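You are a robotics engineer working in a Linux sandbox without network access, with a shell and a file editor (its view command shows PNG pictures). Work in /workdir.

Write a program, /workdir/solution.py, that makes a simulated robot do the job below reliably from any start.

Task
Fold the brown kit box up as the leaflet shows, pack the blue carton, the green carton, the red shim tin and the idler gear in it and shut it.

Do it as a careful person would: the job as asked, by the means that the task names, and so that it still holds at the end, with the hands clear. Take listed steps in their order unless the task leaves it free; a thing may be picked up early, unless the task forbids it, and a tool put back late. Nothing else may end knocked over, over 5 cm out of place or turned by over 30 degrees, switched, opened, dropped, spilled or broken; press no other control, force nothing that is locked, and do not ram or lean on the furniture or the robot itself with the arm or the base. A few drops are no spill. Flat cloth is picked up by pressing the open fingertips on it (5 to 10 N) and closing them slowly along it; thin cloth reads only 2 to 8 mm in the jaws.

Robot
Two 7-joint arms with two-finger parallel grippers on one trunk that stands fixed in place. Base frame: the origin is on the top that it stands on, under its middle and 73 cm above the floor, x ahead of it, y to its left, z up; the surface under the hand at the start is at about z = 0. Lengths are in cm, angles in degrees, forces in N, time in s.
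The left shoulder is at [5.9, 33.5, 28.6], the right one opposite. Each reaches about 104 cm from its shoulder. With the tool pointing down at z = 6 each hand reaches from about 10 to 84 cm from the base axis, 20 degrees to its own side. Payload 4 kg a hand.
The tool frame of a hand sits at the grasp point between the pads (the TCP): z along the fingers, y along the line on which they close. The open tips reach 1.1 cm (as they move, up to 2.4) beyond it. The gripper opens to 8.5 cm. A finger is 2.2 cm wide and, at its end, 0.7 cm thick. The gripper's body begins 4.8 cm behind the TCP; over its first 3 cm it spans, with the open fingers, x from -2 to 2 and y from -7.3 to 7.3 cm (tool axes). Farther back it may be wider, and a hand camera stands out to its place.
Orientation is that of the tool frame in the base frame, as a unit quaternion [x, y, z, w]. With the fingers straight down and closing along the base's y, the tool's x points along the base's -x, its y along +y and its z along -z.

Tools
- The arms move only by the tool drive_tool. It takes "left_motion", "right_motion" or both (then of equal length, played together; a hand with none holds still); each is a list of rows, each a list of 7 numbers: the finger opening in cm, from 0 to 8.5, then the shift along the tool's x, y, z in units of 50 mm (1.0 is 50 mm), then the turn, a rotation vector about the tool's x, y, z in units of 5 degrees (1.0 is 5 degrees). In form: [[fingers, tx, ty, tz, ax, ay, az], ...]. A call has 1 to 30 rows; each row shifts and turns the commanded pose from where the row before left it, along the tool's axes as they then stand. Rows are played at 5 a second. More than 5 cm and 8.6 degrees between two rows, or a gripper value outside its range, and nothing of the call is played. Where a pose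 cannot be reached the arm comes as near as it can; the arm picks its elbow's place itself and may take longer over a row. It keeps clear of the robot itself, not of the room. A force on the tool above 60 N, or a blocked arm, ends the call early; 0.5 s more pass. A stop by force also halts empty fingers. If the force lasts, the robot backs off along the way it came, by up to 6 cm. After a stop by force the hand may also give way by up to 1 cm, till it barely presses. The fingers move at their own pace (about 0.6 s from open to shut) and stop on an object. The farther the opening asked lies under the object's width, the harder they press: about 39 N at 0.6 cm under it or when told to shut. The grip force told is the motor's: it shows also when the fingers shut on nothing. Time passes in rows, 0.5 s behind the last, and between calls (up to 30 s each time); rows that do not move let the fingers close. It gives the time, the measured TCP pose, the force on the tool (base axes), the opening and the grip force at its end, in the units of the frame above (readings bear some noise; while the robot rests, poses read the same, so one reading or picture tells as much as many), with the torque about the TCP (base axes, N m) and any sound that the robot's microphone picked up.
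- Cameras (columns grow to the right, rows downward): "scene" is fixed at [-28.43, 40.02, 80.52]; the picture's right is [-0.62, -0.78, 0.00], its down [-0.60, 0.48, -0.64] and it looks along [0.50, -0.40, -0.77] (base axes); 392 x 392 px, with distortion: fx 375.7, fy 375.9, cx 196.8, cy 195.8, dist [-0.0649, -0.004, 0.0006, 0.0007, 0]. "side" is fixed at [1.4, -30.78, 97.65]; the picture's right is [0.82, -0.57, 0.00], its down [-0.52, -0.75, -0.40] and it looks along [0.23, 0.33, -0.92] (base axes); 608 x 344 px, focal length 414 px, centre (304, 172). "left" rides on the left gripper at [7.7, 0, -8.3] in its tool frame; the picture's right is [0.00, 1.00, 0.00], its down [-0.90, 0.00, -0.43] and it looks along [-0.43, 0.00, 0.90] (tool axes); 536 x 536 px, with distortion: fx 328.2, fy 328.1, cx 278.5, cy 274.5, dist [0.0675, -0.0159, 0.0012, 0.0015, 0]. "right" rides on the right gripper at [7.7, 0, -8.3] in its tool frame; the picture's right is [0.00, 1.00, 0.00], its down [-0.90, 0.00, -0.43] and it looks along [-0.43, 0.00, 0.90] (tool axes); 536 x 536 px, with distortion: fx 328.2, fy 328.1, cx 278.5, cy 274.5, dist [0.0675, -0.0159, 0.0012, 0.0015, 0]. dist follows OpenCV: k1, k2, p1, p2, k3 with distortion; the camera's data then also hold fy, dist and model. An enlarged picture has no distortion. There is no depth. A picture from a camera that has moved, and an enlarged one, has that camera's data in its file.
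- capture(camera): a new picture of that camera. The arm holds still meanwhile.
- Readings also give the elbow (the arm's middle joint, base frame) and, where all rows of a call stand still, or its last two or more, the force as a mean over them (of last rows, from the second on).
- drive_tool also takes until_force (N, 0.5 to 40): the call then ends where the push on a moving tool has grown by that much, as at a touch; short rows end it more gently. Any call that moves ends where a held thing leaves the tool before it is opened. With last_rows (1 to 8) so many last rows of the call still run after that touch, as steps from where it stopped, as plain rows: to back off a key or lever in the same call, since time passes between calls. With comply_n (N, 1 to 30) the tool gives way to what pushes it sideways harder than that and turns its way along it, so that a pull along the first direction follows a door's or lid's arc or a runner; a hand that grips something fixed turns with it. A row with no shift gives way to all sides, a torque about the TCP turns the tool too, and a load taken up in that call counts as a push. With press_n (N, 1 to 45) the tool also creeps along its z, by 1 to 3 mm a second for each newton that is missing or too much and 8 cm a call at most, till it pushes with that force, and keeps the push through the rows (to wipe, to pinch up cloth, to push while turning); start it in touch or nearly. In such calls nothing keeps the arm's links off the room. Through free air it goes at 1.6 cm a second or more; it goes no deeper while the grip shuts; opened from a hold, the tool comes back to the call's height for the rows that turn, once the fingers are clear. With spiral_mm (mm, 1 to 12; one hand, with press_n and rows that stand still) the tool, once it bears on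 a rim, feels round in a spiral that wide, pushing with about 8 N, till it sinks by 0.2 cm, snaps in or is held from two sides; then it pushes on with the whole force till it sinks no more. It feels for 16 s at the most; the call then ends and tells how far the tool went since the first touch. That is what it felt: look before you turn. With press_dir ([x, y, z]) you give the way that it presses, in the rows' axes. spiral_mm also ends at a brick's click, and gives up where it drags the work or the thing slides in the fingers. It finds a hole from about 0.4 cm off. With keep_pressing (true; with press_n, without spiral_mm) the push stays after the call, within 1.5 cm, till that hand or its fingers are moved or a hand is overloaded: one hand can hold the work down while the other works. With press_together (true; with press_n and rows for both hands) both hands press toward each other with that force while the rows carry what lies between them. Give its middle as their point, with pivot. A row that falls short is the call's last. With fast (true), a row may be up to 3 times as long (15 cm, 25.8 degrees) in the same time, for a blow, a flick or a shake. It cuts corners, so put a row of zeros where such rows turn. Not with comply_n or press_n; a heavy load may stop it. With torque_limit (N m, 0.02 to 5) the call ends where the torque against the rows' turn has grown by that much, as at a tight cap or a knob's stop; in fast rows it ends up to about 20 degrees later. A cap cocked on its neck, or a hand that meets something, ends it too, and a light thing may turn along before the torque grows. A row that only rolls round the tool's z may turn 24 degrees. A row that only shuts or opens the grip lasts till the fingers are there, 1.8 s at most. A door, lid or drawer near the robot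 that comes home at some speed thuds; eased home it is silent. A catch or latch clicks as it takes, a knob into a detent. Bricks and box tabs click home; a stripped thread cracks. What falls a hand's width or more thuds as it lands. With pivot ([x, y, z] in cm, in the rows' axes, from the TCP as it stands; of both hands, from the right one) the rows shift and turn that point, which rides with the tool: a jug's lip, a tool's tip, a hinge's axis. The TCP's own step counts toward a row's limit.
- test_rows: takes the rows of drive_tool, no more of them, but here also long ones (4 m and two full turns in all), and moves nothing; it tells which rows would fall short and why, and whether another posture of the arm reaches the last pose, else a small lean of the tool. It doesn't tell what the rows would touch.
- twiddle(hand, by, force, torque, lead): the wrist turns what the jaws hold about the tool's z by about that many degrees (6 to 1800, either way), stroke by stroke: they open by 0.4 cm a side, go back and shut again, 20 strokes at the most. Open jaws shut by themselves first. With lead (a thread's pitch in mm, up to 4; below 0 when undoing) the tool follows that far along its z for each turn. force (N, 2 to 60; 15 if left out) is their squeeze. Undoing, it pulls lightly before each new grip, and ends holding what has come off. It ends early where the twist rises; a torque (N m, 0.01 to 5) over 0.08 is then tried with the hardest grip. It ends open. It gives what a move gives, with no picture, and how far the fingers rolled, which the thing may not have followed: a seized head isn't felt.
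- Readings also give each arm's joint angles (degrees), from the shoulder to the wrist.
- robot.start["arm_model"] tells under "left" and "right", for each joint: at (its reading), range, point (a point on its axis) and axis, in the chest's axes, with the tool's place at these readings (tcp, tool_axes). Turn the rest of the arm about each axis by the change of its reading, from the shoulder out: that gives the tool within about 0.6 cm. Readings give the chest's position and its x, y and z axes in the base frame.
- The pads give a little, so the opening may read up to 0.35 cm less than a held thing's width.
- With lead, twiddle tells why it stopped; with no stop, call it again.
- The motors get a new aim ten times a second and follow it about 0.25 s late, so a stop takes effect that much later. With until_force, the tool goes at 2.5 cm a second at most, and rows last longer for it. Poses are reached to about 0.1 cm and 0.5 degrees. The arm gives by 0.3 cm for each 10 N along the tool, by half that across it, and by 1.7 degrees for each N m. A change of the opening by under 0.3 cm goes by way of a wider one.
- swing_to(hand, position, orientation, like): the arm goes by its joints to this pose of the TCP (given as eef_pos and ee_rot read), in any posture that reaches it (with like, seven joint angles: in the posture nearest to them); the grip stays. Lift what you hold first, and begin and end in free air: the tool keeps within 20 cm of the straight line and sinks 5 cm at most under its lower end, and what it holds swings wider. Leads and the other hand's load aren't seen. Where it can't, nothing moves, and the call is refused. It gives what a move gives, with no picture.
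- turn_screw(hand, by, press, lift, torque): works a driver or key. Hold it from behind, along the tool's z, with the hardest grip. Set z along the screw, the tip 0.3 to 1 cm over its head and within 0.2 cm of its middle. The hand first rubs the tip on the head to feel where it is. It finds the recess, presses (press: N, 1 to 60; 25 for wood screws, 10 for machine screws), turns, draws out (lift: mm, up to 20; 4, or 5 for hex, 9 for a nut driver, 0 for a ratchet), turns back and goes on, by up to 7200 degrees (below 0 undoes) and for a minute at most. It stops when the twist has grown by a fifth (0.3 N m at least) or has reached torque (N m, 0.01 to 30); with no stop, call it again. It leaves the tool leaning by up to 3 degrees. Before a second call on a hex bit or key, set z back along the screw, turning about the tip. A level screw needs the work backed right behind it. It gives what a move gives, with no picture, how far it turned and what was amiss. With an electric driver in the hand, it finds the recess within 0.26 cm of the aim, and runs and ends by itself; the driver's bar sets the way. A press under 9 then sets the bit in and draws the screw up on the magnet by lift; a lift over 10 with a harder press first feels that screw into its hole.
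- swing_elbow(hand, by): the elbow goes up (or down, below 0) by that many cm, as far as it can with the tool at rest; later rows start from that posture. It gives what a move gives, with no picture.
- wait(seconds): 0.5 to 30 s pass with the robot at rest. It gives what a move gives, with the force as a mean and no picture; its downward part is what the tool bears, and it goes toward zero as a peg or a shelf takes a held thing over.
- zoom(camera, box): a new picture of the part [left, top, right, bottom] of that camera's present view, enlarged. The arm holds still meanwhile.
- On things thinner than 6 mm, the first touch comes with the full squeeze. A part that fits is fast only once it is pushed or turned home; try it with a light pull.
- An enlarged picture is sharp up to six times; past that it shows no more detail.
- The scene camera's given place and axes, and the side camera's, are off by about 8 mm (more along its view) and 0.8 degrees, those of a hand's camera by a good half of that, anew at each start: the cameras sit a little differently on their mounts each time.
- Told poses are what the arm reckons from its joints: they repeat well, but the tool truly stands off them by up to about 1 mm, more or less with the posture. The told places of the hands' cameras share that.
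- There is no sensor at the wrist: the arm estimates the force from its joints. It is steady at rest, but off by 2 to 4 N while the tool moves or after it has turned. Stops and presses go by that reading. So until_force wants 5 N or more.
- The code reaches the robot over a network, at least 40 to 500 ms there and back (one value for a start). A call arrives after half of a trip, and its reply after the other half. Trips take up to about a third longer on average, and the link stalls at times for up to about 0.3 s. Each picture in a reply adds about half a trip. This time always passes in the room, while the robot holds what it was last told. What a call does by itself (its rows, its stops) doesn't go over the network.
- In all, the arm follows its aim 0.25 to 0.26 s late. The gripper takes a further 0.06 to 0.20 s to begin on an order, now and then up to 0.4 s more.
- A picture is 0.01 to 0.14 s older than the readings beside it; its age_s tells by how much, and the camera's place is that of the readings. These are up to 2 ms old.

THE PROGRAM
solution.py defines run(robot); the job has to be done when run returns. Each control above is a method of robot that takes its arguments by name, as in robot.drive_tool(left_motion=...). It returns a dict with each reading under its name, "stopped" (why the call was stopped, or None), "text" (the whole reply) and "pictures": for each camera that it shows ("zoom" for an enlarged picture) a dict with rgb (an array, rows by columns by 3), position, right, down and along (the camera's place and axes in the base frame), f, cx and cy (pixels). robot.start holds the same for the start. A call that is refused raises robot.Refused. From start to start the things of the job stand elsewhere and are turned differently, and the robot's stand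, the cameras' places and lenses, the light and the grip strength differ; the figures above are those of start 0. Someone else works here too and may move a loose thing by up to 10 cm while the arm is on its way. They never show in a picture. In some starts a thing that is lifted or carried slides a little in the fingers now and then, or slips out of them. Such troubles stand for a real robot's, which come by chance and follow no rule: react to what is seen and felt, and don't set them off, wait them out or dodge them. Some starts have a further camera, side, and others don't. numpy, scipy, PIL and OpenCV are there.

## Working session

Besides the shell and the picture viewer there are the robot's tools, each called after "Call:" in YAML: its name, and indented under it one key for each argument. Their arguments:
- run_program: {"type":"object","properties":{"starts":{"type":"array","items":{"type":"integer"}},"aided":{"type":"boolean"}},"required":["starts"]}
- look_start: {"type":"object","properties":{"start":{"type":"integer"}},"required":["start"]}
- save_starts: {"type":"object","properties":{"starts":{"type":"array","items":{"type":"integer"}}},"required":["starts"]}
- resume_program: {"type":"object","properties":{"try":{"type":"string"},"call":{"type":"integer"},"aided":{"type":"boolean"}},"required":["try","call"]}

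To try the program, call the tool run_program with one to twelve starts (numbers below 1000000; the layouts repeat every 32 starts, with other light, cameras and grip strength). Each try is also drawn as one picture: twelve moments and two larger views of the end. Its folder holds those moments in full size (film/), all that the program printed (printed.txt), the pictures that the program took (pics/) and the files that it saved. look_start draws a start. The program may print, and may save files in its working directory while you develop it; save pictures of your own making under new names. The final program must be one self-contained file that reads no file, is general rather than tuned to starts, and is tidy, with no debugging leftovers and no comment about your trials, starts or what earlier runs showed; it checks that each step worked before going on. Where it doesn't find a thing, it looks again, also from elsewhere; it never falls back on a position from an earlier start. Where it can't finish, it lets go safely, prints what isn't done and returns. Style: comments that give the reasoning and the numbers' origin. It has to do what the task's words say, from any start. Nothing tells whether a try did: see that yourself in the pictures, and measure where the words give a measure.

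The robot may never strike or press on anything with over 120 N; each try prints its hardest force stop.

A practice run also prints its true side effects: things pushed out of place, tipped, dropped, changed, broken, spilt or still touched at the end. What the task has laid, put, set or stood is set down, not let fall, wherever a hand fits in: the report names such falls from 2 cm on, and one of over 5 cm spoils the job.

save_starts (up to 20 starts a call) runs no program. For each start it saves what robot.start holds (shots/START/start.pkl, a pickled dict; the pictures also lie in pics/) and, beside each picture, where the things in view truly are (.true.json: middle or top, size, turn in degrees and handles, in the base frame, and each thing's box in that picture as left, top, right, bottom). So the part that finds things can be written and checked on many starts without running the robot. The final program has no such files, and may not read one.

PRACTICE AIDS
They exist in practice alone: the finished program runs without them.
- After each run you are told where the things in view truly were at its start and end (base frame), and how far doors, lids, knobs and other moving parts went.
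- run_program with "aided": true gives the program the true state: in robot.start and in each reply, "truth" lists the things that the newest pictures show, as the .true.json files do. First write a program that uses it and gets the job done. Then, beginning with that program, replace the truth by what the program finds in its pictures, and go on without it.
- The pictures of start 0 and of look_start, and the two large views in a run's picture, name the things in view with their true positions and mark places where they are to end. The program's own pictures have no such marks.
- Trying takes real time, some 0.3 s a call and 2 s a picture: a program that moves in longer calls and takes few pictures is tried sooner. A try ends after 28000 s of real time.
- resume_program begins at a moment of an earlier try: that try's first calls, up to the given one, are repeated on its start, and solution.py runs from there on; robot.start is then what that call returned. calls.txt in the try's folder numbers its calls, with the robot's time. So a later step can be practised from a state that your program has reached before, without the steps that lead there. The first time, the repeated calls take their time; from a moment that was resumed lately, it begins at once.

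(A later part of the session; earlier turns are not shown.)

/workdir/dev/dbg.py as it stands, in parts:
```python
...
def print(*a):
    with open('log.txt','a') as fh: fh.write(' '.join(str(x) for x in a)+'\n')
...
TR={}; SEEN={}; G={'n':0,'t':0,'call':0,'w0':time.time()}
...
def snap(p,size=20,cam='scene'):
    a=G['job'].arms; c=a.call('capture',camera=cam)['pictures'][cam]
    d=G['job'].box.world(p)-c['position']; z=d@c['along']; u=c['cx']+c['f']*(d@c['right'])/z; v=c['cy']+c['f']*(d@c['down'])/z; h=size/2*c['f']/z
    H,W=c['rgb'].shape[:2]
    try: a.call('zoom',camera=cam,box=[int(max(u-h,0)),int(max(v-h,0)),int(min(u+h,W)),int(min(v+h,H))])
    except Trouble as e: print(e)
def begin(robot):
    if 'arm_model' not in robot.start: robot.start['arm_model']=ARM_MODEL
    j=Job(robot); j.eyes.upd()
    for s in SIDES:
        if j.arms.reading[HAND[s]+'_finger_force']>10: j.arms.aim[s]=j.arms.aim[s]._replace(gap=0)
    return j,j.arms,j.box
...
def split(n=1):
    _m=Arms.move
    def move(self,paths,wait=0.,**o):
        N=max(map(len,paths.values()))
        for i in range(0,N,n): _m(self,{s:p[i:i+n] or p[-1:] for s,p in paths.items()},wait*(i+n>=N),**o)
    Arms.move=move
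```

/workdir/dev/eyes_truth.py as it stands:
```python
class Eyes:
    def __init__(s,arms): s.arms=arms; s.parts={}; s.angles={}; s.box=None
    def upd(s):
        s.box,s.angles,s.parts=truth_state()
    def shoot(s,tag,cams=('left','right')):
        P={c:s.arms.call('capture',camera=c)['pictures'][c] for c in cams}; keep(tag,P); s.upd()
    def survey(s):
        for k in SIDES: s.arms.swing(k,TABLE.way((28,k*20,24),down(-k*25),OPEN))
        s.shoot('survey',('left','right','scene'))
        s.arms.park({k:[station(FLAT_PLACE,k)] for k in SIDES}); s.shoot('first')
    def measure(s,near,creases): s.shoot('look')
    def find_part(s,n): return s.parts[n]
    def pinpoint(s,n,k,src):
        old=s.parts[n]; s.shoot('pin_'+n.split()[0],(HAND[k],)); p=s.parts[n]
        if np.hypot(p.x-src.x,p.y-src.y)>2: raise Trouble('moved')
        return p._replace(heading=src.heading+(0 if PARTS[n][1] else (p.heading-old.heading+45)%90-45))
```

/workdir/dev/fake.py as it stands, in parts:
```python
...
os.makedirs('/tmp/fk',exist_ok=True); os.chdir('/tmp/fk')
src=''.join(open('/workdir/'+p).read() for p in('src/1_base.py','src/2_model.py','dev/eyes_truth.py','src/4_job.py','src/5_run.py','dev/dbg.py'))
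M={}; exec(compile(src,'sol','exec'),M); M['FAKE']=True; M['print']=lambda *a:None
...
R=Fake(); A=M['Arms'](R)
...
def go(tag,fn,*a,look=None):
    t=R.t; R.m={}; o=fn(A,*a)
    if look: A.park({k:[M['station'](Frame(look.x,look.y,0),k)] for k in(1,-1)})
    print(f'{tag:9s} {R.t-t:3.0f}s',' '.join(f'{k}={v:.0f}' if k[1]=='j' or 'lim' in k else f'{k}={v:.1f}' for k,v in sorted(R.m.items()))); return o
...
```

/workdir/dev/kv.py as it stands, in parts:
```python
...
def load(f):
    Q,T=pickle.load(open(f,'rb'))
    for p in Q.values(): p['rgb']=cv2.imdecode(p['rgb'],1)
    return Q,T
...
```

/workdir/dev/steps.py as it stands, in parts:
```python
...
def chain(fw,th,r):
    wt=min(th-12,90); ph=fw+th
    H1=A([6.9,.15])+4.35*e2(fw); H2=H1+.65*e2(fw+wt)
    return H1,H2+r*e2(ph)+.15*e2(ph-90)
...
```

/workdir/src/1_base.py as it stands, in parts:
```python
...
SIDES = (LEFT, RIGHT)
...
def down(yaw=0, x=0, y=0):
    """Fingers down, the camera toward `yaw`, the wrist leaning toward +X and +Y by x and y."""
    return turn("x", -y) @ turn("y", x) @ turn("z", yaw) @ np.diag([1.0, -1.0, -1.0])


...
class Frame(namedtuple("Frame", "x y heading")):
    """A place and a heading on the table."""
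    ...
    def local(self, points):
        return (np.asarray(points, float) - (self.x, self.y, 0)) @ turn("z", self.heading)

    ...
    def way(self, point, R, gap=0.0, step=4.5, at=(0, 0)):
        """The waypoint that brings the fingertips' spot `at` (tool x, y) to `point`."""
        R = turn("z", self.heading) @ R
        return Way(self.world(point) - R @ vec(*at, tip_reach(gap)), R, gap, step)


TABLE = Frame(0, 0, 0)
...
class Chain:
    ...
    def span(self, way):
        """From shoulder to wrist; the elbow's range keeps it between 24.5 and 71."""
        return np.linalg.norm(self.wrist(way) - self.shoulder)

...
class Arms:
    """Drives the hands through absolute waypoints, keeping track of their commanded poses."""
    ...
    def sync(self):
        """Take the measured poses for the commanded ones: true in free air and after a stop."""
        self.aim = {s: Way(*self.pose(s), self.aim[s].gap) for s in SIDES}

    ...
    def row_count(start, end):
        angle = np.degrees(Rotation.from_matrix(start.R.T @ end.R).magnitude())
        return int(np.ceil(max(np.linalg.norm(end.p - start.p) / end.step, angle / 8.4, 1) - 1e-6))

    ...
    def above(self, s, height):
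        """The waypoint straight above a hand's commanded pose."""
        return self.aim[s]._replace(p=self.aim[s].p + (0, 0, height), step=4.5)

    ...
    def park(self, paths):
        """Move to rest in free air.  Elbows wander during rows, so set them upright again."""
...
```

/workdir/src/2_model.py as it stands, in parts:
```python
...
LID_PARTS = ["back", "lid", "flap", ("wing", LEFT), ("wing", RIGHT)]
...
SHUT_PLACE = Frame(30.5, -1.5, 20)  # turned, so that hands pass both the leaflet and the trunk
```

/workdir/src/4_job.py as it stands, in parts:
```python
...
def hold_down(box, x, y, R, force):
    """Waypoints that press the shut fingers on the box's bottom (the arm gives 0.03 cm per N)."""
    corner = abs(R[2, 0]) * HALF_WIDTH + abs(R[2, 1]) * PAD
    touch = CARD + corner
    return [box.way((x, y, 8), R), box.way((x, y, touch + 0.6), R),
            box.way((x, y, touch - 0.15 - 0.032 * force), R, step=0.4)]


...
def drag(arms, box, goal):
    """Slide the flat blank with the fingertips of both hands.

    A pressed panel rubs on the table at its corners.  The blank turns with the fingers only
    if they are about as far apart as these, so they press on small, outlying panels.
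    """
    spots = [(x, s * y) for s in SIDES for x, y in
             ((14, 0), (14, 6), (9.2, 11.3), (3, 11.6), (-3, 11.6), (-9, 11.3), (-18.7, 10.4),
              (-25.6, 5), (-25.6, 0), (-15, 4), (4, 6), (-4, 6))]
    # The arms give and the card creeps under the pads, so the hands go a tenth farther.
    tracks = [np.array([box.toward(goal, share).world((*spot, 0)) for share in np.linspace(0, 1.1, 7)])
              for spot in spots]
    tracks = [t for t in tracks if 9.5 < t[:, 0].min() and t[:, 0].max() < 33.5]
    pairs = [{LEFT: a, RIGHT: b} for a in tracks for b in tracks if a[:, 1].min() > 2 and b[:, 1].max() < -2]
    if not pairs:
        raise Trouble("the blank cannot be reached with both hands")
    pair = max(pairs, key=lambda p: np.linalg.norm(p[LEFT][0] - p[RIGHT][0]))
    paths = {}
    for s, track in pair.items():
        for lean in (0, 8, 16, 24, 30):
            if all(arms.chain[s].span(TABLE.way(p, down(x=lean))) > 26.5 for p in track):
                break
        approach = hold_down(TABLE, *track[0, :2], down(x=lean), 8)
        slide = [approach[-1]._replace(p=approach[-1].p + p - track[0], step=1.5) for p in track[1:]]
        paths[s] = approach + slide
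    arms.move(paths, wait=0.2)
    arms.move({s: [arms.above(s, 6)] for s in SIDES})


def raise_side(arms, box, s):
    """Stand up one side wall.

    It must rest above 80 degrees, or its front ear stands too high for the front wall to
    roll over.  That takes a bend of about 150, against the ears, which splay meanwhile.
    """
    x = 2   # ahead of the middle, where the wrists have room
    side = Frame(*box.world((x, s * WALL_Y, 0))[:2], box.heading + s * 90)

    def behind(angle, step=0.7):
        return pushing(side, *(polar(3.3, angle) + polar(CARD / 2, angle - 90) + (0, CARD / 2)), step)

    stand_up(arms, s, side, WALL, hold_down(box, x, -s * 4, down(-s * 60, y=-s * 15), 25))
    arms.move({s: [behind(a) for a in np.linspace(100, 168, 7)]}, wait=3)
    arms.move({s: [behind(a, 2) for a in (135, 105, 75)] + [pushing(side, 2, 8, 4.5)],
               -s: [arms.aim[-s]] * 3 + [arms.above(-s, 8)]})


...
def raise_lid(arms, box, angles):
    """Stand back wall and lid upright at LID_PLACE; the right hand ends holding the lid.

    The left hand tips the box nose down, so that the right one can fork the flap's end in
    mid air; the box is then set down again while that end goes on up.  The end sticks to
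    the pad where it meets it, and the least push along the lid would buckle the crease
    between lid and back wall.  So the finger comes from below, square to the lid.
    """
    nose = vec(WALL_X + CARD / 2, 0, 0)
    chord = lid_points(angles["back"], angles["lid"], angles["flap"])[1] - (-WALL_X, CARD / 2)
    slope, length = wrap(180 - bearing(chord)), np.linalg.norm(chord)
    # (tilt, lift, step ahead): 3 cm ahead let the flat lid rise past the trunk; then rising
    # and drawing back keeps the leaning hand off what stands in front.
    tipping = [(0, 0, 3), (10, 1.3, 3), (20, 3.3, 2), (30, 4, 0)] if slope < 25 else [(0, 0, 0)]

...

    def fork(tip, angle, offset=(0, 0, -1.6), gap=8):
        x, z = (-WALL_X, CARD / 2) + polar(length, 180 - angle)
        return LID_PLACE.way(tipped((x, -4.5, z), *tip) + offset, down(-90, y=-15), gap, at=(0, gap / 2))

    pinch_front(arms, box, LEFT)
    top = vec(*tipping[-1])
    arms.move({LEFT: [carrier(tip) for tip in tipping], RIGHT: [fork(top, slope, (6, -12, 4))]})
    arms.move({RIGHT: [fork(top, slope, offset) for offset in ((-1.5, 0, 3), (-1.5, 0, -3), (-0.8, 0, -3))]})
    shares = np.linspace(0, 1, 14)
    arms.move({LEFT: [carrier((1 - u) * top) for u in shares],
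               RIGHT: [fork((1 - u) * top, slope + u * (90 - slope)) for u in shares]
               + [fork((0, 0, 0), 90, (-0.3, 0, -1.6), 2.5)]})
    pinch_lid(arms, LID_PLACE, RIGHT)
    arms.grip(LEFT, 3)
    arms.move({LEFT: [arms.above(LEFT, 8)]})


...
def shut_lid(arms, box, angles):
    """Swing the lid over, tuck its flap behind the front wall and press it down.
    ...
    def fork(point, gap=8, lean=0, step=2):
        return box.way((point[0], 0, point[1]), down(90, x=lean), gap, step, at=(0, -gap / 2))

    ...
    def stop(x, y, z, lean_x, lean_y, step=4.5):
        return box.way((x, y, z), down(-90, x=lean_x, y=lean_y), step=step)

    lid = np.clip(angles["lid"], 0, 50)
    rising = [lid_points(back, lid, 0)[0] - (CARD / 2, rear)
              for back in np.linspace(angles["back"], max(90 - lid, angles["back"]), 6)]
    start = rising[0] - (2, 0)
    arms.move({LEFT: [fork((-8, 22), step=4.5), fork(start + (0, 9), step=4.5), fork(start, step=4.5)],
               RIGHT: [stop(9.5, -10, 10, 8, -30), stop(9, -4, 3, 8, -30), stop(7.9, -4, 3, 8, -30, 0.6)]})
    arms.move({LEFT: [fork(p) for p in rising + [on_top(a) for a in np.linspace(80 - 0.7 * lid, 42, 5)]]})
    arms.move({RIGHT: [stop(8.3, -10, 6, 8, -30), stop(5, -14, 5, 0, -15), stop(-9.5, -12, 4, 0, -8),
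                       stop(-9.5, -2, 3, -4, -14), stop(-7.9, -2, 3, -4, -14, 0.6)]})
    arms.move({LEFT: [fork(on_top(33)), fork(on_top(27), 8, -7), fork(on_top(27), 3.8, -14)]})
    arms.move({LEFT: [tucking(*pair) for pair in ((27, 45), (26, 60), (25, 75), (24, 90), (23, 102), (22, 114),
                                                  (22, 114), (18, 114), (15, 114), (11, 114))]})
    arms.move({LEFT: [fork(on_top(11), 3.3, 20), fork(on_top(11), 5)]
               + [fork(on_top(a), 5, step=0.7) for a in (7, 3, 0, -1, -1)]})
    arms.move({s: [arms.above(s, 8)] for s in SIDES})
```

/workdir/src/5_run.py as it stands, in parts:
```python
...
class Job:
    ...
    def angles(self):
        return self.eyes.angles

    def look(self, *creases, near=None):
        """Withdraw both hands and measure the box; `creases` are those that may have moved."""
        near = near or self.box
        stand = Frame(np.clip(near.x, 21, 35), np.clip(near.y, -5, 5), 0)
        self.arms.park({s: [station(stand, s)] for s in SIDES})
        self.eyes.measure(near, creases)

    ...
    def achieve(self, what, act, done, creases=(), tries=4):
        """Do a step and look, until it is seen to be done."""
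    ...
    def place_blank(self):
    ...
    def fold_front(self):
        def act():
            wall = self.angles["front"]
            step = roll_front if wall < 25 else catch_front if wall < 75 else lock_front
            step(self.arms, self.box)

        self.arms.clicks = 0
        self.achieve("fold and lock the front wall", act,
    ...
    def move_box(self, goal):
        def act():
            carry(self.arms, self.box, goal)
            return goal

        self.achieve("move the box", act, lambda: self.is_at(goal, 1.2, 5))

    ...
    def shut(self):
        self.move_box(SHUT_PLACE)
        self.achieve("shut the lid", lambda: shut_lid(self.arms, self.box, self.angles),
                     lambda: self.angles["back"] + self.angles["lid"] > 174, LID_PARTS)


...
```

```bash
cd /workdir && ./lga 130 | grep -v "raise_side\|fold_ear\|STOP.*as was\|changed by as"
```

```text
01:37:32
== 057_start64
#22 t53 transfer [15.1,-2.5,164] 
#36 t82 transfer [g[22.1,33.9]] [15.1,-2.5,164] 
#50 t110 transfer [r[30,-34.1]] [15.1,-2.5,164] 
#55 t120 drag [12.9,1.4,164] 
#60 t132 drag [14.8,4.2,136] 
#65 t143 drag [16.9,6,104] 
#70 t155 drag [18.7,6.1,74] 
#75 t166 drag [20.7,4.8,45] 
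#80 t177 drag [23,0.9,3] 
#86 t190 drag [22.7,0.2,1] 
   NOTE 121 heard: click, click
#125 t311 roll_front [22.9,0.2,-1] front=89 top=81 inner=98 s+=90 fe+=90 s-=90
#133 t325 carry [31.8,0,0] 
#156 t379 raise_lid [32.1,0,0] lid=9
#163 t401 fold_wing [32.3,-0.1,-1] back=78 lid=11 w+=96
#175 t433 fold_wing [32.3,-0.1,0] w-=96
#189 t464 fold_flap [30.7,-1.5,20] top=82 lid=2 flap=44
#198 t480 carry [30.8,0.1,0] inner=96 back=39
#212 t509 transfer [g[-3.3,-3.7]] [30.8,0.1,0] 
#226 t538 transfer [r[-3.1,3.6]] [30.8,0.1,0] 
#240 t565 transfer [b[2.3,-3.6]] [30.8,0.1,0] 
#254 t592 transfer [i[2.4,3.6]] [30.8,0.1,0] 
#262 t606 carry [g[-3.3,-3.6]] [r[-3.1,3.7]] [30.4,-1.5,20] 
#274 t638 shut_lid [30.9,-1.3,20] back=87 lid=94 flap=85 be-=89
The box is folded, packed and shut.
#274 t638 end [30.9,-1.3,20] 
wall 859
== 057_start67
Trouble while trying to set the green carton aside: moved
#21 t36 transfer [16.4,1.2,-178] 
#35 t59 transfer [i[29.9,28.1]] [16.4,0.7,-177] 
#40 t68 drag [12.8,-0.2,-177] 
   STOP 41 stopped in row 23 (left hand): the force on the tool passed its limit at 60 N (the readings are from after the stop); t
Trouble while trying to slide the blank into place: stopped in row 23 (left hand): the force on the tool passed its limit at 60 N 
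#46 t78 drag [14.5,-2.9,-155] 
#51 t87 drag [15,-5.1,-126] 
#56 t97 drag [17.4,-6.1,-97] 
#61 t106 drag [18.8,-6.1,-71] 
#66 t115 drag [20.9,-4.9,-44] 
   STOP 67 stopped in row 24 (left hand): the force on the tool passed its limit at 60 N (the readings are from after the stop); t
Trouble while trying to slide the blank into place: stopped in row 24 (left hand): the force on the tool passed its limit at 60 N 
#72 t126 drag [22.8,-1.2,-6] 
#77 t134 drag [22.7,-0.3,-2] 
   NOTE 112 heard: click, click
#116 t239 roll_front [22.8,-0.3,-4] front=89 top=80 inner=98 s+=90 fe+=90 s-=90 fe-=90
#124 t250 carry [32.1,0,0] 
#147 t292 raise_lid [34.8,-0.1,0] lid=54
#154 t312 fold_wing [35.3,-0.2,0] back=33 flap=2 w+=96
#166 t340 fold_wing [35.3,0,1] flap=0 w-=96
#180 t368 fold_flap [30.7,-1.8,21] top=82 inner=97 lid=30 flap=39
#189 t380 carry [31,0,0] back=15
#203 t402 transfer [r[-3.2,-3.7]] [31,0,0] 
#217 t426 transfer [b[-3,3.7]] [31,0,0] 
#231 t448 transfer [i[2.4,-3.7]] [31,0,0] 
#245 t470 transfer [g[2.4,3.7]] [31,0,0] 
#253 t482 carry [b[-3,3.8]] [r[-3.3,-3.7]] [30.6,-1.3,20] 
#265 t511 shut_lid [b[-0.9,3.7]] [g[3.8,4.3]] [r[-0.5,-3.5]] [i[4,-3.9]] [37.3,5.4,-9] top=84 back=83 lid=34 flap=83
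   STOP 266 stopped in row 10 (right hand): the force on the tool passed its limit at 60 N (the readings are from after the stop);
Trouble while trying to shut the lid: stopped in row 10 (right hand): the force on the tool passed its limit at 60 N (the readings
#272 t520 shut_lid [37.3,5.4,-9] 
#282 t540 shut_lid [b[-0.9,3.5]] [g[3.7,4.2]] [r[-0.5,-3.7]] [i[3.9,-4.3]] [37.7,12.1,-7] back=33
   STOP 283 stopped in row 11 (right hand): the force on the tool passed its limit at 60 N (the readings are from after the stop);
Trouble while trying to shut the lid: stopped in row 11 (right hand): the force on the tool passed its limit at 60 N (the readings
#289 t550 shut_lid [37.6,12.1,-7] 
Stopped: could not shut the lid. Not done: shutting the lid.
#293 t554 end [37.6,12.1,-7] 
wall 812
== 057_start69
#22 t45 transfer [21.7,2.9,-5] 
#27 t54 drag [22.3,0.1,0] 
#66 t165 roll_front [23.7,0.3,-2] front=51 top=56 inner=46
   NOTE 72 heard: click, click
#77 t192 catch_front [23.8,0.3,-2] front=89 top=80 inner=99 s+=89 fe+=90 s-=89 fe-=90
#85 t204 carry [32,0,0] 
#108 t252 raise_lid [34.5,0,0] lid=46
   STOP 113 stopped in row 16 (left hand): the held thing left the tool; the commanded pose is now the measured one
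#116 t275 fold_wing [34.8,-0.4,-1] back=42 flap=2 w+=97
#128 t304 fold_wing [34.6,-0.2,0] w-=97
#142 t333 fold_flap [30.7,-1.8,20] lid=24 flap=41
#151 t347 carry [30.5,0,0] back=20
#165 t372 transfer [g[-3.2,-3.6]] [30.5,0,0] 
#179 t397 transfer [i[-3,3.7]] [30.5,0,0] 
#193 t421 transfer [r[2.5,-3.7]] [30.5,0,0] 
#207 t444 transfer [b[2.4,3.8]] [30.5,0,0] 
#215 t456 carry [g[-3.2,-3.6]] [i[-3,3.8]] [30.6,-1.5,20] top=81 inner=98
#227 t486 shut_lid [31.1,-1.2,21] back=87 lid=94 flap=86 be-=90
The box is folded, packed and shut.
#227 t486 end [31.1,-1.2,21] 
wall 683
== 057_start73
#22 t41 transfer [25.7,3.5,13] 
#27 t49 drag [23,0.7,2] 
#32 t57 drag [22.6,0.2,0] 
#71 t158 roll_front [24,0.3,-2] front=51 top=56 inner=42
   NOTE 77 heard: click, click
#82 t182 catch_front [24.1,0.3,-2] front=89 top=79 inner=100 s+=89 fe+=90 s-=89 fe-=90
#90 t192 carry [31.8,0,0] 
#113 t233 raise_lid [32,0,0] lid=10
#120 t254 fold_wing [32.3,-0.1,0] back=77 lid=12 w+=96
#132 t280 fold_wing [32.5,0,0] w-=95
#146 t308 fold_flap [30.6,-1.4,20] lid=3 flap=44
#155 t320 carry [30.8,0.1,0] top=81 inner=98 back=40
   STOP 164 stopped in row 2 (left hand): the held thing left the tool; the commanded pose is now the measured one
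#170 t342 transfer [i[-3.2,-1.5]] [30.8,0.1,0] 
#184 t365 transfer [r[-3,3.8]] [30.8,0.1,0] 
#198 t386 transfer [g[2.4,-3.6]] [30.8,0.1,0] 
#212 t407 transfer [b[2.3,3.7]] [30.8,0.1,0] 
#220 t417 carry [r[-3,3.8]] [i[-3.2,-2.1]] [30.4,-1.4,20] 
#232 t445 shut_lid [30.8,-1.1,20] back=87 lid=94 flap=86 be+=90
The box is folded, packed and shut.
#232 t445 end [30.8,-1.1,20] 
wall 688
== 057_start75
#22 t46 transfer [25.6,2.9,-8] 
#27 t54 drag [23.1,0.6,-2] 
#32 t63 drag [22.6,0.1,-1] 
#71 t171 roll_front [23.4,0.4,-2] front=51 top=56 inner=54
#82 t197 catch_front [23.2,0.4,-1] front=90 top=75 inner=104 s+=88 fe+=90 fe-=90
   NOTE 86 heard: click, click
#89 t209 lock_front [23.2,0.3,-1] top=83 inner=96 s-=89
#97 t220 carry [31.4,0,0] 
#120 t265 raise_lid [31.9,-0.1,0] lid=10
#127 t286 fold_wing [32.1,-0.1,0] back=78 lid=12 w+=96
   STOP 137 stopped in row 16 (right hand): the held thing left the tool; the commanded pose is now the measured one
#140 t315 fold_wing [32,0.4,1] w-=96
#154 t342 fold_flap [30.4,-1.2,20] lid=3 flap=45
#163 t355 carry [30.5,-0.1,0] back=38
#178 t385 transfer [i[-3.2,-3.8]] [30.5,-0.1,0] 
#192 t411 transfer [g[-3.1,3.7]] [30.5,-0.1,0] 
#206 t434 transfer [r[2.5,-3.7]] [30.5,-0.1,0] 
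#220 t457 transfer [b[2.4,3.7]] [30.5,-0.1,0] 
#228 t468 carry [g[-3,3.7]] [i[-3.3,-3.8]] [30.3,-1.4,20] 
#240 t497 shut_lid [30.8,-1.2,20] back=87 lid=94 flap=86 be-=90
The box is folded, packed and shut.
#240 t497 end [30.8,-1.2,20] 
wall 718
== 057_start78
#22 t40 transfer [20.9,4,2] 
#27 t47 drag [22.5,0.3,1] 
#66 t148 roll_front [22.7,0.4,0] front=90 top=70 inner=107 s+=90 fe+=90 s-=90 fe-=90
   NOTE 70 heard: click, click
#73 t159 lock_front [22.9,0.4,0] top=88 inner=91
#81 t170 carry [31.7,0,0] 
#104 t210 raise_lid [32.1,-0.1,0] lid=9
#111 t229 fold_wing [32.3,-0.1,-1] back=78 lid=12 w+=95
#123 t256 fold_wing [32.2,0,0] w-=96
#137 t281 fold_flap [30.7,-1.6,20] top=86 inner=93 lid=2 flap=44
#146 t292 carry [30.7,0,0] back=38
#160 t316 transfer [g[-3.1,-3.6]] [30.7,0,0] 
#174 t336 transfer [i[-3.1,3.8]] [30.7,0,0] 
#188 t356 transfer [b[2.5,-3.6]] [30.7,0,0] 
#202 t376 transfer [r[2.5,3.8]] [30.7,0,0] 
#210 t386 carry [g[-3.1,-3.6]] [i[-3,3.8]] [30.4,-1.5,20] 
#222 t412 shut_lid [30.9,-1.3,20] back=87 lid=94 flap=86
The box is folded, packed and shut.
#222 t412 end [30.9,-1.3,20] 
wall 628
== 057_start89
#23 t47 transfer [21.2,-4.7,-8] 
#28 t56 drag [22.5,-0.6,-1] 
#67 t163 roll_front [22.6,-0.6,-3] front=51 top=56 inner=58
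#79 t191 catch_front [22.5,-0.6,-3] front=90 top=75 inner=104 s+=88 fe+=90
   NOTE 83 heard: click, click
#86 t203 lock_front [22.6,-0.5,-3] top=84 inner=95
#95 t216 carry [31.7,0,0] 
#118 t260 raise_lid [31.7,0,0] lid=8
#125 t282 fold_wing [32,0,0] back=79 lid=11 w+=96
#137 t310 fold_wing [32,-0.1,0] w-=94
#151 t337 fold_flap [30.5,-1.6,20] lid=1 flap=45
#160 t351 carry [30.4,-0.1,0] back=39
#184 t381 transfer,transfer [g[20.4,27.7]] [30.4,-0.1,0] 
#198 t405 transfer [g[-3,-3.8]] [30.4,-0.1,0] 
#212 t428 transfer [r[-3.1,3.6]] [30.4,-0.1,0] 
#226 t451 transfer [b[2.5,-3.8]] [30.4,-0.1,0] 
#240 t472 transfer [i[2.6,3.7]] [30.4,-0.1,0] 
#248 t484 carry [g[-3,-3.8]] [r[-3.1,3.6]] [30.5,-1.5,20] 
#260 t512 shut_lid [31.1,-1.2,20] back=87 lid=94 flap=85 be+=90 s-=89
The box is folded, packed and shut.
#260 t512 end [31.1,-1.2,20] 
wall 761
== 057_start92
#13 t29 drag [22.8,-0.4,-6] 
#18 t36 drag [22.7,-0.2,-1] 
#57 t137 roll_front [23.9,-0.1,-4] front=51 top=56 inner=49
#68 t161 catch_front [24,0,-4] front=89 top=79 inner=100 s+=88 fe+=90 s-=88 fe-=90
   NOTE 72 heard: click, click
#75 t172 lock_front [24.3,-0.1,-4] top=83 inner=96
#84 t184 carry [31.9,0,0] 
#107 t224 raise_lid [31.9,0,0] lid=7
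#114 t244 fold_wing [32.2,0,0] back=79 lid=9 w+=94 be-=89
#126 t270 fold_wing [31.9,0,0] w-=96
#140 t296 fold_flap [30.6,-1.5,20] lid=0 flap=45 be-=87
#149 t308 carry [30.5,0,0] back=40
#163 t329 transfer [g[-3.2,-3.5]] [30.5,0,0] 
#178 t357 transfer [b[-3.2,3.9]] [30.5,0,0] 
#193 t379 transfer [i[2.4,-3.6]] [30.5,0,0] 
#207 t400 transfer [r[2.4,3.8]] [30.5,0,0] 
#215 t410 carry [b[-3.1,3.9]] [g[-3.2,-3.5]] [30.3,-1.4,20] 
#226 t434 shut_lid [30.7,-1.2,20] back=87 lid=94 flap=86 be-=90
The box is folded, packed and shut.
#226 t434 end [30.7,-1.2,20] 
wall 675
```

```bash
cd /workdir; for d in runs/057_*; do echo $d $(grep -B3 raise_lid $d/log.txt | cut -d']' -f2- | tr '\n' '|'); done; grep "STOP 41\|STOP 67" runs/057_start67/log.txt | cut -c1-50; sed -n '41p;67p' runs/057_start67/calls.txt | cut -c1-400; python3 - <<'E'
import pickle,glob
for d in sorted(glob.glob('runs/057_*')+['runs/053_start36','runs/053_start49','runs/053_start57']):
    for f in sorted(glob.glob(d+'/k*look.pkl')):
        T=pickle.load(open(f,'rb'))[1]; a=T[1]
        if a['back ear',1]>60 and a['back ear',-1]>60:
            print(f[5:],[a[k,s] for k in('back ear','side') for s in(1,-1)],a['back'],a['lid']); break
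E
```

```text
runs/057_start64 | be+=90| be-=92| lid=9|
runs/057_start67 | be+=91| be-=90| lid=54|
runs/057_start69 | be+=90| be-=88| lid=46|
runs/057_start73 | be+=88| be-=88| lid=10|
runs/057_start75 | be+=88| be-=88| lid=10|
runs/057_start78 | be+=90| be-=89| lid=9|
runs/057_start89 | be+=88| be-=88| lid=8|
runs/057_start92 | be+=89| be-=87| lid=7|
   STOP 41 stopped in row 23 (left hand): the forc
   STOP 67 stopped in row 24 (left hand): the forc
41 73.2 s drive_tool
67 121.0 s drive_tool
053_start36/k13_look.pkl [89.2, 90.4, 89.0, 89.0] 0.0 -0.0
053_start49/k27_look.pkl [89.3, 89.5, 90.3, 90.3] -0.0 -0.0
053_start57/k13_look.pkl [88.3, 88.2, 90.4, 90.3] -0.0 -0.0
057_start64/k23_look.pkl [89.7, 91.5, 89.8, 89.9] 0.0 0.0
057_start67/k22_look.pkl [90.9, 89.8, 90.4, 90.4] 0.0 -0.0
057_start69/k14_look.pkl [90.4, 87.9, 88.8, 88.8] -0.0 -0.2
057_start73/k15_look.pkl [87.8, 88.1, 88.9, 88.9] 0.0 -0.2
057_start75/k16_look.pkl [88.1, 87.8, 88.7, 88.7] 0.0 -0.2
057_start78/k14_look.pkl [89.5, 88.8, 89.9, 90.1] 0.0 -0.0
057_start89/k15_look.pkl [87.8, 88.3, 88.7, 88.7] -0.0 -0.2
057_start92/k14_look.pkl [88.9, 87.0, 88.7, 88.7] 0.0 -0.2
```

```bash
cd /workdir && grep -B1 raise_lid runs/057_start67/log.txt; cat > dev/x.py <<'E'
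VERBOSE={"raise_lid"}
split(2)
_c=Arms.call
def c2(self,control,**kw):
    r=_c(self,control,**kw)
    if control=='drive_tool':
        G['k']=G.get('k',0)+1
        print('      ',' '.join(k[-6:]+f(TR[k]['centre']) for k in('box','back wall','lid','lid flap') if k in TR))
        if 5<=G['k']<=10: snap((-14,0,12),28)
    return r
Arms.call=c2
def experiment(robot):
    j,arms,box=begin(robot); raise_lid(arms,box,j.angles)
E
./mk truth dev/x.py
```

```text
#138 t274 fold_ear [32.1,0,0] be-=90
#147 t292 raise_lid [34.8,-0.1,0] lid=54
```

Call:
resume_program:
  try: "057_start67"
  call: 138
  aided: true

```text
start 67: the program ran to its end; ended at 302 s after 31 calls; force stops 2, the hardest at 60 N; side effects: kit box lid is still touched; kit box flap is still touched; picture: runs/058_start67/film.png
truly, at the start (base frame, cm): brown kit box middle [16.4, 1.2, 0.2], turned -88.0 degrees; blue carton middle [17.6, 28.1, 1.0], turned -168.0 degrees; brown kit box inside top [16.6, 1.2, 0.3], turned -88.0 degrees; green carton middle [32.4, 18.8, 0.9], turned -95.0 degrees; red shim tin middle [17.3, -27.6, 0.9], turned -1.0 degrees; idler gear middle [23.3, -14.8, 0.9], turned -122.0 degrees; leaflet middle [53.4, 1.8, 13.3], turned -88.0 degrees; brown kit box left lid wing middle [33.9, 12.3, 0.2], turned to 0.0 degrees (shut 90.0, open 0.0); brown kit box right lid wing middle [34.7, -8.3, 0.2], turned to 0.0 degrees (shut 90.0, open 0.0); brown kit box lid flap middle [42.1, 2.3, 0.2], turned to -0.0 degrees (shut 90.0, open 0.0); brown kit box right back ear middle [25.9, -9.7, 0.2], turned to 0.0 degrees (shut 90.0, open 0.0); brown kit box lid middle [34.0, 2.0, 0.2], turned to 0.0 degrees (shut 90.0, open 0.0); brown kit box left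 back ear middle [24.9, 12.9, 0.2], turned to 0.0 degrees (shut 90.0, open 0.0); brown kit box back wall middle [25.5, 1.6, 0.2], turned to 0.0 degrees (shut 90.0, open 0.0); brown kit box right side middle [16.9, -10.1, 0.2], turned to 0.0 degrees (shut 90.0, open 0.0); brown kit box left side middle [15.9, 12.5, 0.2], turned to 0.0 degrees (shut 90.0, open 0.0)
truly, at the end (base frame, cm): brown kit box middle [32.3, 0.2, 0.2], turned 90.0 degrees; blue carton middle [17.6, 28.1, 1.0], turned -168.0 degrees; brown kit box inside top [32.1, 0.2, 0.3], turned 90.0 degrees; green carton middle [39.2, 21.6, 0.9], turned -97.0 degrees; red shim tin middle [17.3, -27.6, 0.9], turned -1.0 degrees; idler gear middle [29.9, 28.1, 0.9], turned -142.0 degrees; brown kit box lid flap middle [24.1, 0.1, 18.9], turned to 0.0 degrees (shut 90.0, open 0.0); brown kit box wall top middle [38.9, 0.2, 4.5], turned to 81.8 degrees (shut 90.0, open 0.0); brown kit box left lid wing middle [24.2, -10.2, 11.1], turned to 0.4 degrees (shut 90.0, open 0.0); brown kit box lid middle [24.1, 0.1, 10.8], turned to 16.4 degrees (shut 90.0, open 0.0); brown kit box inner wall middle [38.5, 0.2, 2.4], turned to 97.1 degrees (shut 90.0, open 0.0); brown kit box front wall middle [39.2, 0.2, 2.3], turned to 89.4 degrees (shut 90.0, open 0.0); brown kit box left front ear middle [38.9, -6.2, 2.3], turned to 89.6 degrees (shut 90.0, open 0.0); brown kit box right front ear middle [38.9, 6.6, 2.3], turned to 89.6 degrees (shut 90.0, open 0.0); brown kit box left side middle [32.3, -9.0, 2.4], turned to 90.4 degrees (shut 90.0, open 0.0); brown kit box right side middle [32.3, 9.3, 2.4], turned to 90.4 degrees (shut 90.0, open 0.0)
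truly, parts that move: brown kit box left lid wing turns from 90 (shut) to 0 (open) degrees: 0 at the start, -0.3 to 0.5 on the way, 0.4 at the end; brown kit box right lid wing turns from 90 (shut) to 0 (open) degrees: 0 at the start, 0 to 0.6 on the way, 0 at the end; brown kit box lid flap turns from 90 (shut) to 0 (open) degrees: -0 at the start, -1.1 to 2.8 on the way, 0 at the end; brown kit box right back ear turns from 90 (shut) to 0 (open) degrees: 0 at the start, -68.5 to 166.4 on the way, 90.8 at the end; brown kit box lid turns from 90 (shut) to 0 (open) degrees: 0 at the start, -0.3 to 23.5 on the way, 16.4 at the end; brown kit box left back ear turns from 90 (shut) to 0 (open) degrees: 0 at the start, -69.8 to 164.7 on the way, 89.6 at the end; brown kit box back wall turns from 90 (shut) to 0 (open) degrees: 0 at the start, -0.1 to 0.3 on the way, 0 at the end; brown kit box right side turns from 90 (shut) to 0 (open) degrees: 0 at the start, -0.1 to 157.7 on the way, 90.4 at the end
```

```bash
cd /workdir && ./lga; ./vw 3 400
```

```text
01:46:20
== 058_start67
#1 t276   . l[6.6,-0,1.2]F[1,-1,-1]g3.44 [32.1,0,0] front=89 top=81 inner=98 s+=90 fe+=90 be+=91 s-=90 fe-=90 be-=90
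       box[32.1,0,0.2]
#2 t277   . l[6.6,-0,1.3]F[2,-2,-3]g3.44 [32.1,0,0] 
       box[32.1,0,0.2]
#3 t279   . l[6.6,-0,1.2]F[3,1,2]g0.96 [32.2,0.1,0] 
       box[32.2,0.1,0.2]
#4 t281   . l[9.2,0,2.7]F[1,0,-2]g0.96 r[-13.3,-16.3,24.4]F[2,2,-2]g8.03 [34.7,0.1,0] 
       box[34.7,0.1,2.7]
#5 t283   . l[6.7,-0.1,5.4]F[2,-1,-2]g0.93 r[-13.3,-16.3,24.3]F[2,2,-2]g8.03 [32.6,0.1,0] 
       box[32.6,0.1,7.7]
#8 t285   . r[-20.9,-4.3,17.5]F[2,-0,-2]g8.03 [32.6,0.1,0] 
       box[32.6,0.1,7.6] lid[17.2,0.1,16.1] d flap[10,0.2,19.9]
#11 t286   . r[-20.1,-4.3,17.4]F[0,-0,-2]g8.03 [32.6,0.1,0] 
       box[32.6,0.1,7.6] lid[17.2,0.1,16.1] d flap[10,0.2,19.9]
#14 t288   . l[6.7,0,5]F[2,-1,-2]g0.93 r[-18.8,-4.3,19.4]F[0,-0,-1]g8.07 [32.5,0.1,0] lid=3
       box[32.5,0.1,7.1] lid[17.4,0.2,16.1] d flap[10.7,0.2,20.8]
#17 t290   . l[6.6,-0.1,4.5]F[6,-1,-2]g0.93 r[-17.2,-4.3,20.4]F[-2,-0,-1]g8.1 [32.3,0.1,0] lid=11
       box[32.3,0.1,6] lid[17.8,0.1,15.7] d flap[12.1,0.2,21.5]
#20 t291   . l[6.4,-0,3.8]F[6,-0,-3]g0.93 r[-15.1,-4.3,20.8]F[-0,0,-1]g8.07 [32,0.1,0] lid=19 flap=3
       box[32,0.1,4.9] lid[18.4,0.1,15.1] d flap[13.9,0.1,21.8]
#23 t292   . l[6.3,-0.1,3.3]F[4,0,-2]g0.93 r[-12.6,-4.3,20.9]F[0,-0,-2]g8.07 [31.8,0.1,0] lid=23
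       box[31.8,0.1,3.9] lid[19.4,0,14.4] d flap[16.2,0,21.8]
#24 t294   . l[6.1,-0,2.6]F[4,0,-1]g0.93 r[-9.8,-4.3,20.4]F[1,-1,-2]g8.07 [31.6,0.1,0] 
       box[31.6,0.1,2.6] lid[20.6,0.1,13.4] d flap[18.7,0.1,21.3]
#25 t295   . l[6.1,-0,2]F[4,0,-2]g0.93 r[-6.8,-4.3,19.4]F[2,1,-0]g8.07 [31.6,0.1,0] 
       box[31.6,0.1,1.5] lid[22.1,0.1,12.4] d flap[21.4,0.1,20.4]
#26 t296   . l[6,-0,1.4]F[2,0,-2]g0.93 r[-3.6,-4.3,17.9]F[2,0,-0]g8.07 [31.6,0.1,0] 
       box[31.6,0.1,0.3] lid[23.9,0.1,10.9] d flap[24.6,0.2,19]
#27 t297   . l[6,-0,1.3]F[3,1,-2]g0.93 r[-6.6,-4.6,19]F[1,0,-2]g2.52 [31.6,0.1,0] lid=19
       box[31.6,0.1,0.3] lid[23.8,0.1,10.9] d flap[24.4,0.1,19]
#28 t298   . r[-7.9,-4.1,15.3]F[3,-0,0]g2.52 [31.6,0.1,0] 
       box[31.6,0.1,0.2] lid[23.2,0.1,10.7] d flap[23.1,0.1,18.8]
#29 t300   . r[-8,-4.1,15.2]F[0,-1,1]g0.33 [31.6,0.1,0] lid=14 flap=-1
       box[31.6,0.1,0.2] lid[23.9,0.1,10.8] d flap[24.1,0.1,18.9]
#30 t301   . l[6,-0.1,1.3]F[2,-0,-1]g3.0 [32.3,0.2,0] lid=16
       box[32.3,0.2,0.2] lid[24.2,0.1,10.8] d flap[24.1,0.1,18.9]
#31 t302   . l[6,-0,9.3]F[2,-0,-1]g3.0 [32.3,0.2,0] 
       box[32.3,0.2,0.2] lid[24.1,0.1,10.8] d flap[24.1,0.1,18.9]
#31 t302 raise_lid [32.3,0.2,0] 
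#31 t302 end [32.3,0.2,0] 
wall 410
169 302.0 s drive_tool
```

View /workdir/v/a.png

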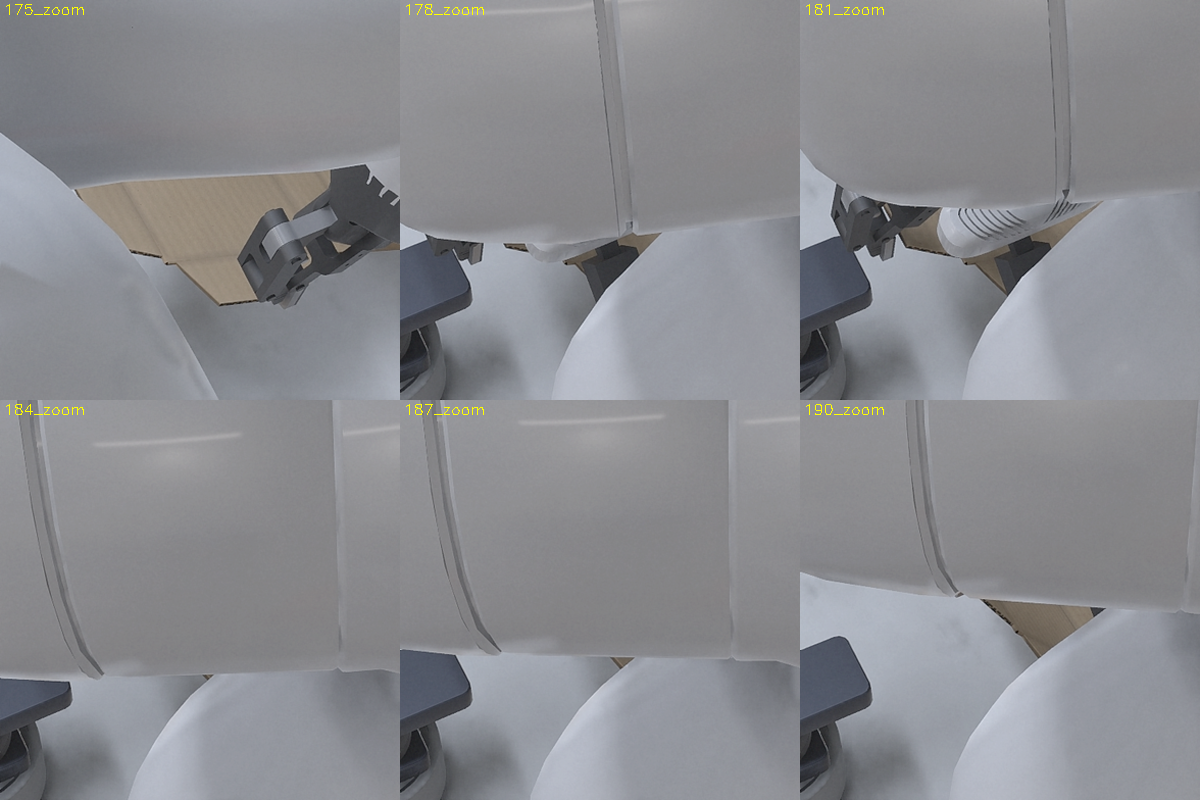

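```bash
cd /workdir && cat > /tmp/t.py <<'E'
exec(open('/workdir/dev/fake.py').read().split("go('drag'")[0])
_m=A.move
def mv(paths,wait=0,**k):
    if wait and len(paths[1])>5:
        print(' rows',[max(A.row_count(([A.aim[s]]+paths[s])[i],paths[s][i]) for s in(1,-1)) for i in range(len(paths[1]))])
        for s,p in paths.items(): print('  ',s,np.round(p[2].p,1),np.round(p[-1].p,1),'lean',round(np.degrees(np.arcsin(-p[2].R[0,2]))),'spot',np.round(b.local(p[2].p+p[2].R[:,2]*2.39),1))
    _m(paths,wait,**k)
A.move=mv
for b in [(12.8,-0.2,-177),(14.5,-2.9,-155),(15,-5.1,-126),(20.9,-4.9,-44),(12.9,1.4,164),(20.7,4.8,45)]:
    b=Frame(*b); g=M['strokes'](b)[0]; print(b,np.round(g,1)); M['drag'](A,b,g); A.park({k:[M['station'](F,k)] for k in(1,-1)})
E
python3 /tmp/t.py
```

```text
Frame(x=12.8, y=-0.2, heading=-177) [  13.7   -3.4 -141.6]
 rows [6, 2, 3, 2, 2, 2, 2, 2, 2]
   1 [31.6 11.2  2.5] [21.4 16.5  2.5] lean 16 spot [-18.7 -10.4   0.2]
   -1 [ 11.4 -11.9   2.5] [ 20.3 -14.4   2.5] lean 24 spot [ 3.  11.6  0.3]
Frame(x=14.5, y=-2.9, heading=-155) [  14.9   -4.6 -124. ]
 rows [7, 2, 3, 2, 2, 2, 2, 2, 2]
   1 [28.  14.4  2.5] [16.6 16.7  2.5] lean 24 spot [-18.7 -10.4   0.3]
   -1 [ 12.1 -17.    2.5] [ 21.1 -18.4   2.5] lean 30 spot [ 9.2 11.3  0.4]
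Frame(x=15, y=-5.1, heading=-126) [ 17.6  -5.5 -94.5]
 rows [7, 2, 3, 2, 2, 2, 2, 2, 2]
   1 [27.2 18.5  2.5] [14.6 20.2  2.5] lean 30 spot [-25.6  -5.    0.4]
   -1 [ 12.8 -20.    2.5] [ 24.7 -19.7   2.5] lean 30 spot [14.   6.   0.4]
Frame(x=20.9, y=-4.9, heading=-44) [22.5  0.   0. ]
 rows [6, 2, 3, 2, 2, 2, 2, 2, 2]
   1 [22.9  9.5  2.5] [13.5 11.1  2.5] lean 16 spot [-9.  11.3  0.2]
   -1 [ 20.3 -19.4   2.5] [ 33.4 -10.1   2.5] lean 16 spot [  9.2 -11.3   0.2]
Frame(x=12.9, y=1.4, heading=164) [ 14.4   4.1 131.2]
 rows [6, 2, 3, 2, 2, 2, 2, 2, 2]
   1 [14.2 13.4  2.5] [22.8 13.9  2.5] lean 24 spot [  3.  -11.6   0.3]
   -1 [ 28.7 -13.8   2.5] [ 18.5 -16.7   2.5] lean 16 spot [-18.7  10.4   0.2]
Frame(x=20.7, y=4.8, heading=45) [22.5  0.   0. ]
 rows [6, 2, 3, 2, 2, 2, 2, 2, 2]
   1 [19.9 19.3  2.5] [33.4 10.1  2.5] lean 16 spot [ 9.2 11.3  0.2]
   -1 [23.  -9.6  2.5] [ 13.5 -11.    2.5] lean 16 spot [ -9.  -11.3   0.2]
```

```bash
cd /workdir && python3 - <<'E'
p='src/4_job.py'; s=open(p).read()
a=s.index("    paths = {}\n    for s, track in pair.items():"); b=s.index("def raise_side")
s=s[:a]+'''    for lean in (0, 8, 16, 24, 30):
        R = down(x=lean)
        if all(arms.chain[s].span(TABLE.way(p, R)) > 26.5 for s in SIDES for p in pair[s]):
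            break
    arms.move({s: hold_down(TABLE, *pair[s][0, :2], R, 8) for s in SIDES})
    # A leaning finger that is pushed tip first would dig in, so the press is regulated.
    slides = {s: [arms.aim[s]._replace(p=arms.aim[s].p + p - track[0], step=1.5) for p in track]
              for s, track in pair.items()}
    arms.move(slides, wait=0.2, press_n=12, press_dir=(-R[2]).tolist())
    arms.move({s: [arms.above(s, 6)] for s in SIDES})
    arms.sync()


'''+s[b:]
s=s.replace("def fork(tip, angle, offset=(0, 0, -1.6), gap=8):","def fork(tip, angle, offset, gap=8):")
s=s.replace("((-1.5, 0, 3), (-1.5, 0, -3), (-0.8, 0, -3))","((-1.5, 0, 3), (-1.5, 0, -3), (-0.35, 0, -3))")
s=s.replace("shares = np.linspace(0, 1, 14)","shares = np.linspace(0, 1, 26)")
s=s.replace("slope + u * (90 - slope)) for u in shares]","slope + u * (90 - slope), (0, 0, min(3 * u - 2, -1.3))) for u in shares]").replace("(-0.3, 0, -1.6), 2.5","(-0.3, 0, -1.3), 2.5")
s=s.replace("So the finger comes from below, square to the lid.","So the finger meets it low and then draws it upward.")
s=s.replace('''stop(-9.5, -12, 4, 0, -8),
                       stop(-9.5, -2, 3, -4, -14), stop(-7.9, -2, 3, -4, -14, 0.6)]''','''stop(-12.5, -13, 3, 10, -8),
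                       stop(-12.5, -2, 2.5, -2, -10), stop(-7.9, -2, 2.5, -4, -14, 0.8)]''')
open(p,'w').write(s)
p='src/5_run.py'; s=open(p).read()
s=s.replace('''        self.move_box(SHUT_PLACE)
        self.achieve("shut the lid", lambda: shut_lid(self.arms, self.box, self.angles),
                     lambda: self.angles["back"] + self.angles["lid"] > 174, LID_PARTS)
''','''        def act():
            self.move_box(SHUT_PLACE)
            shut_lid(self.arms, self.box, self.angles)

        self.achieve("shut the lid", act, lambda: self.angles["back"] + self.angles["lid"] > 174, LID_PARTS)
''')
open(p,'w').write(s)
E
cat > dev/x.py <<'E'
VERBOSE={"drag"}
def experiment(robot):
    j,arms,box=begin(robot); j.clear_table=lambda flat=0:0; j.place_blank()
E
./mk truth dev/x.py; python3 dev/fake.py | cut -c1-125 | grep "shut\|turn\|lid"
```

```text
turn        8s hh=17.0 ld=28.1 leaf=3.6 lj2=11 lj6=23 llim=57 pole=8.4 rd=39.1 rj2=11 rj6=44 rlim=57
turn        9s hh=17.0 ld=28.5 leaf=5.5 lj2=11 lj6=24 llim=57 pole=9.1 rd=30.3 rj2=11 rj6=29 rlim=57
turn       10s hh=17.2 ld=25.0 leaf=4.6 lj2=11 lj6=22 llim=57 pole=10.3 rd=28.5 rj2=11 rj6=30 rlim=55
turn       10s hh=17.2 ld=29.3 leaf=4.9 lj2=11 lj6=32 llim=56 pole=13.7 rd=27.2 rj2=11 rj6=27 rlim=56
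turn       10s hh=17.2 ld=33.8 leaf=0.9 lj2=11 lj6=40 llim=51 pole=9.6 rd=28.6 rj2=11 rj6=27 rlim=57
turn        9s hh=15.4 ld=31.7 leaf=2.7 lj2=11 lj6=28 llim=56 pole=6.9 rd=28.2 rj2=11 rj6=18 rlim=57
turn        8s hh=15.5 ld=39.0 leaf=3.3 lj2=11 lj6=40 llim=56 pole=6.7 rd=27.7 rj2=11 rj6=17 rlim=57
lid        19s hh=1.4 ld=45.0 leaf=1.1 lj2=22 lj6=36 llim=37 pole=4.3 rd=29.8 rj2=-19 rj6=27 rlim=21
shut       23s hh=1.7 ld=42.9 leaf=1.0 lj2=14 lj6=39 llim=-7 pole=4.4 rd=25.2 rj2=13 rj6=2 rlim=51
```

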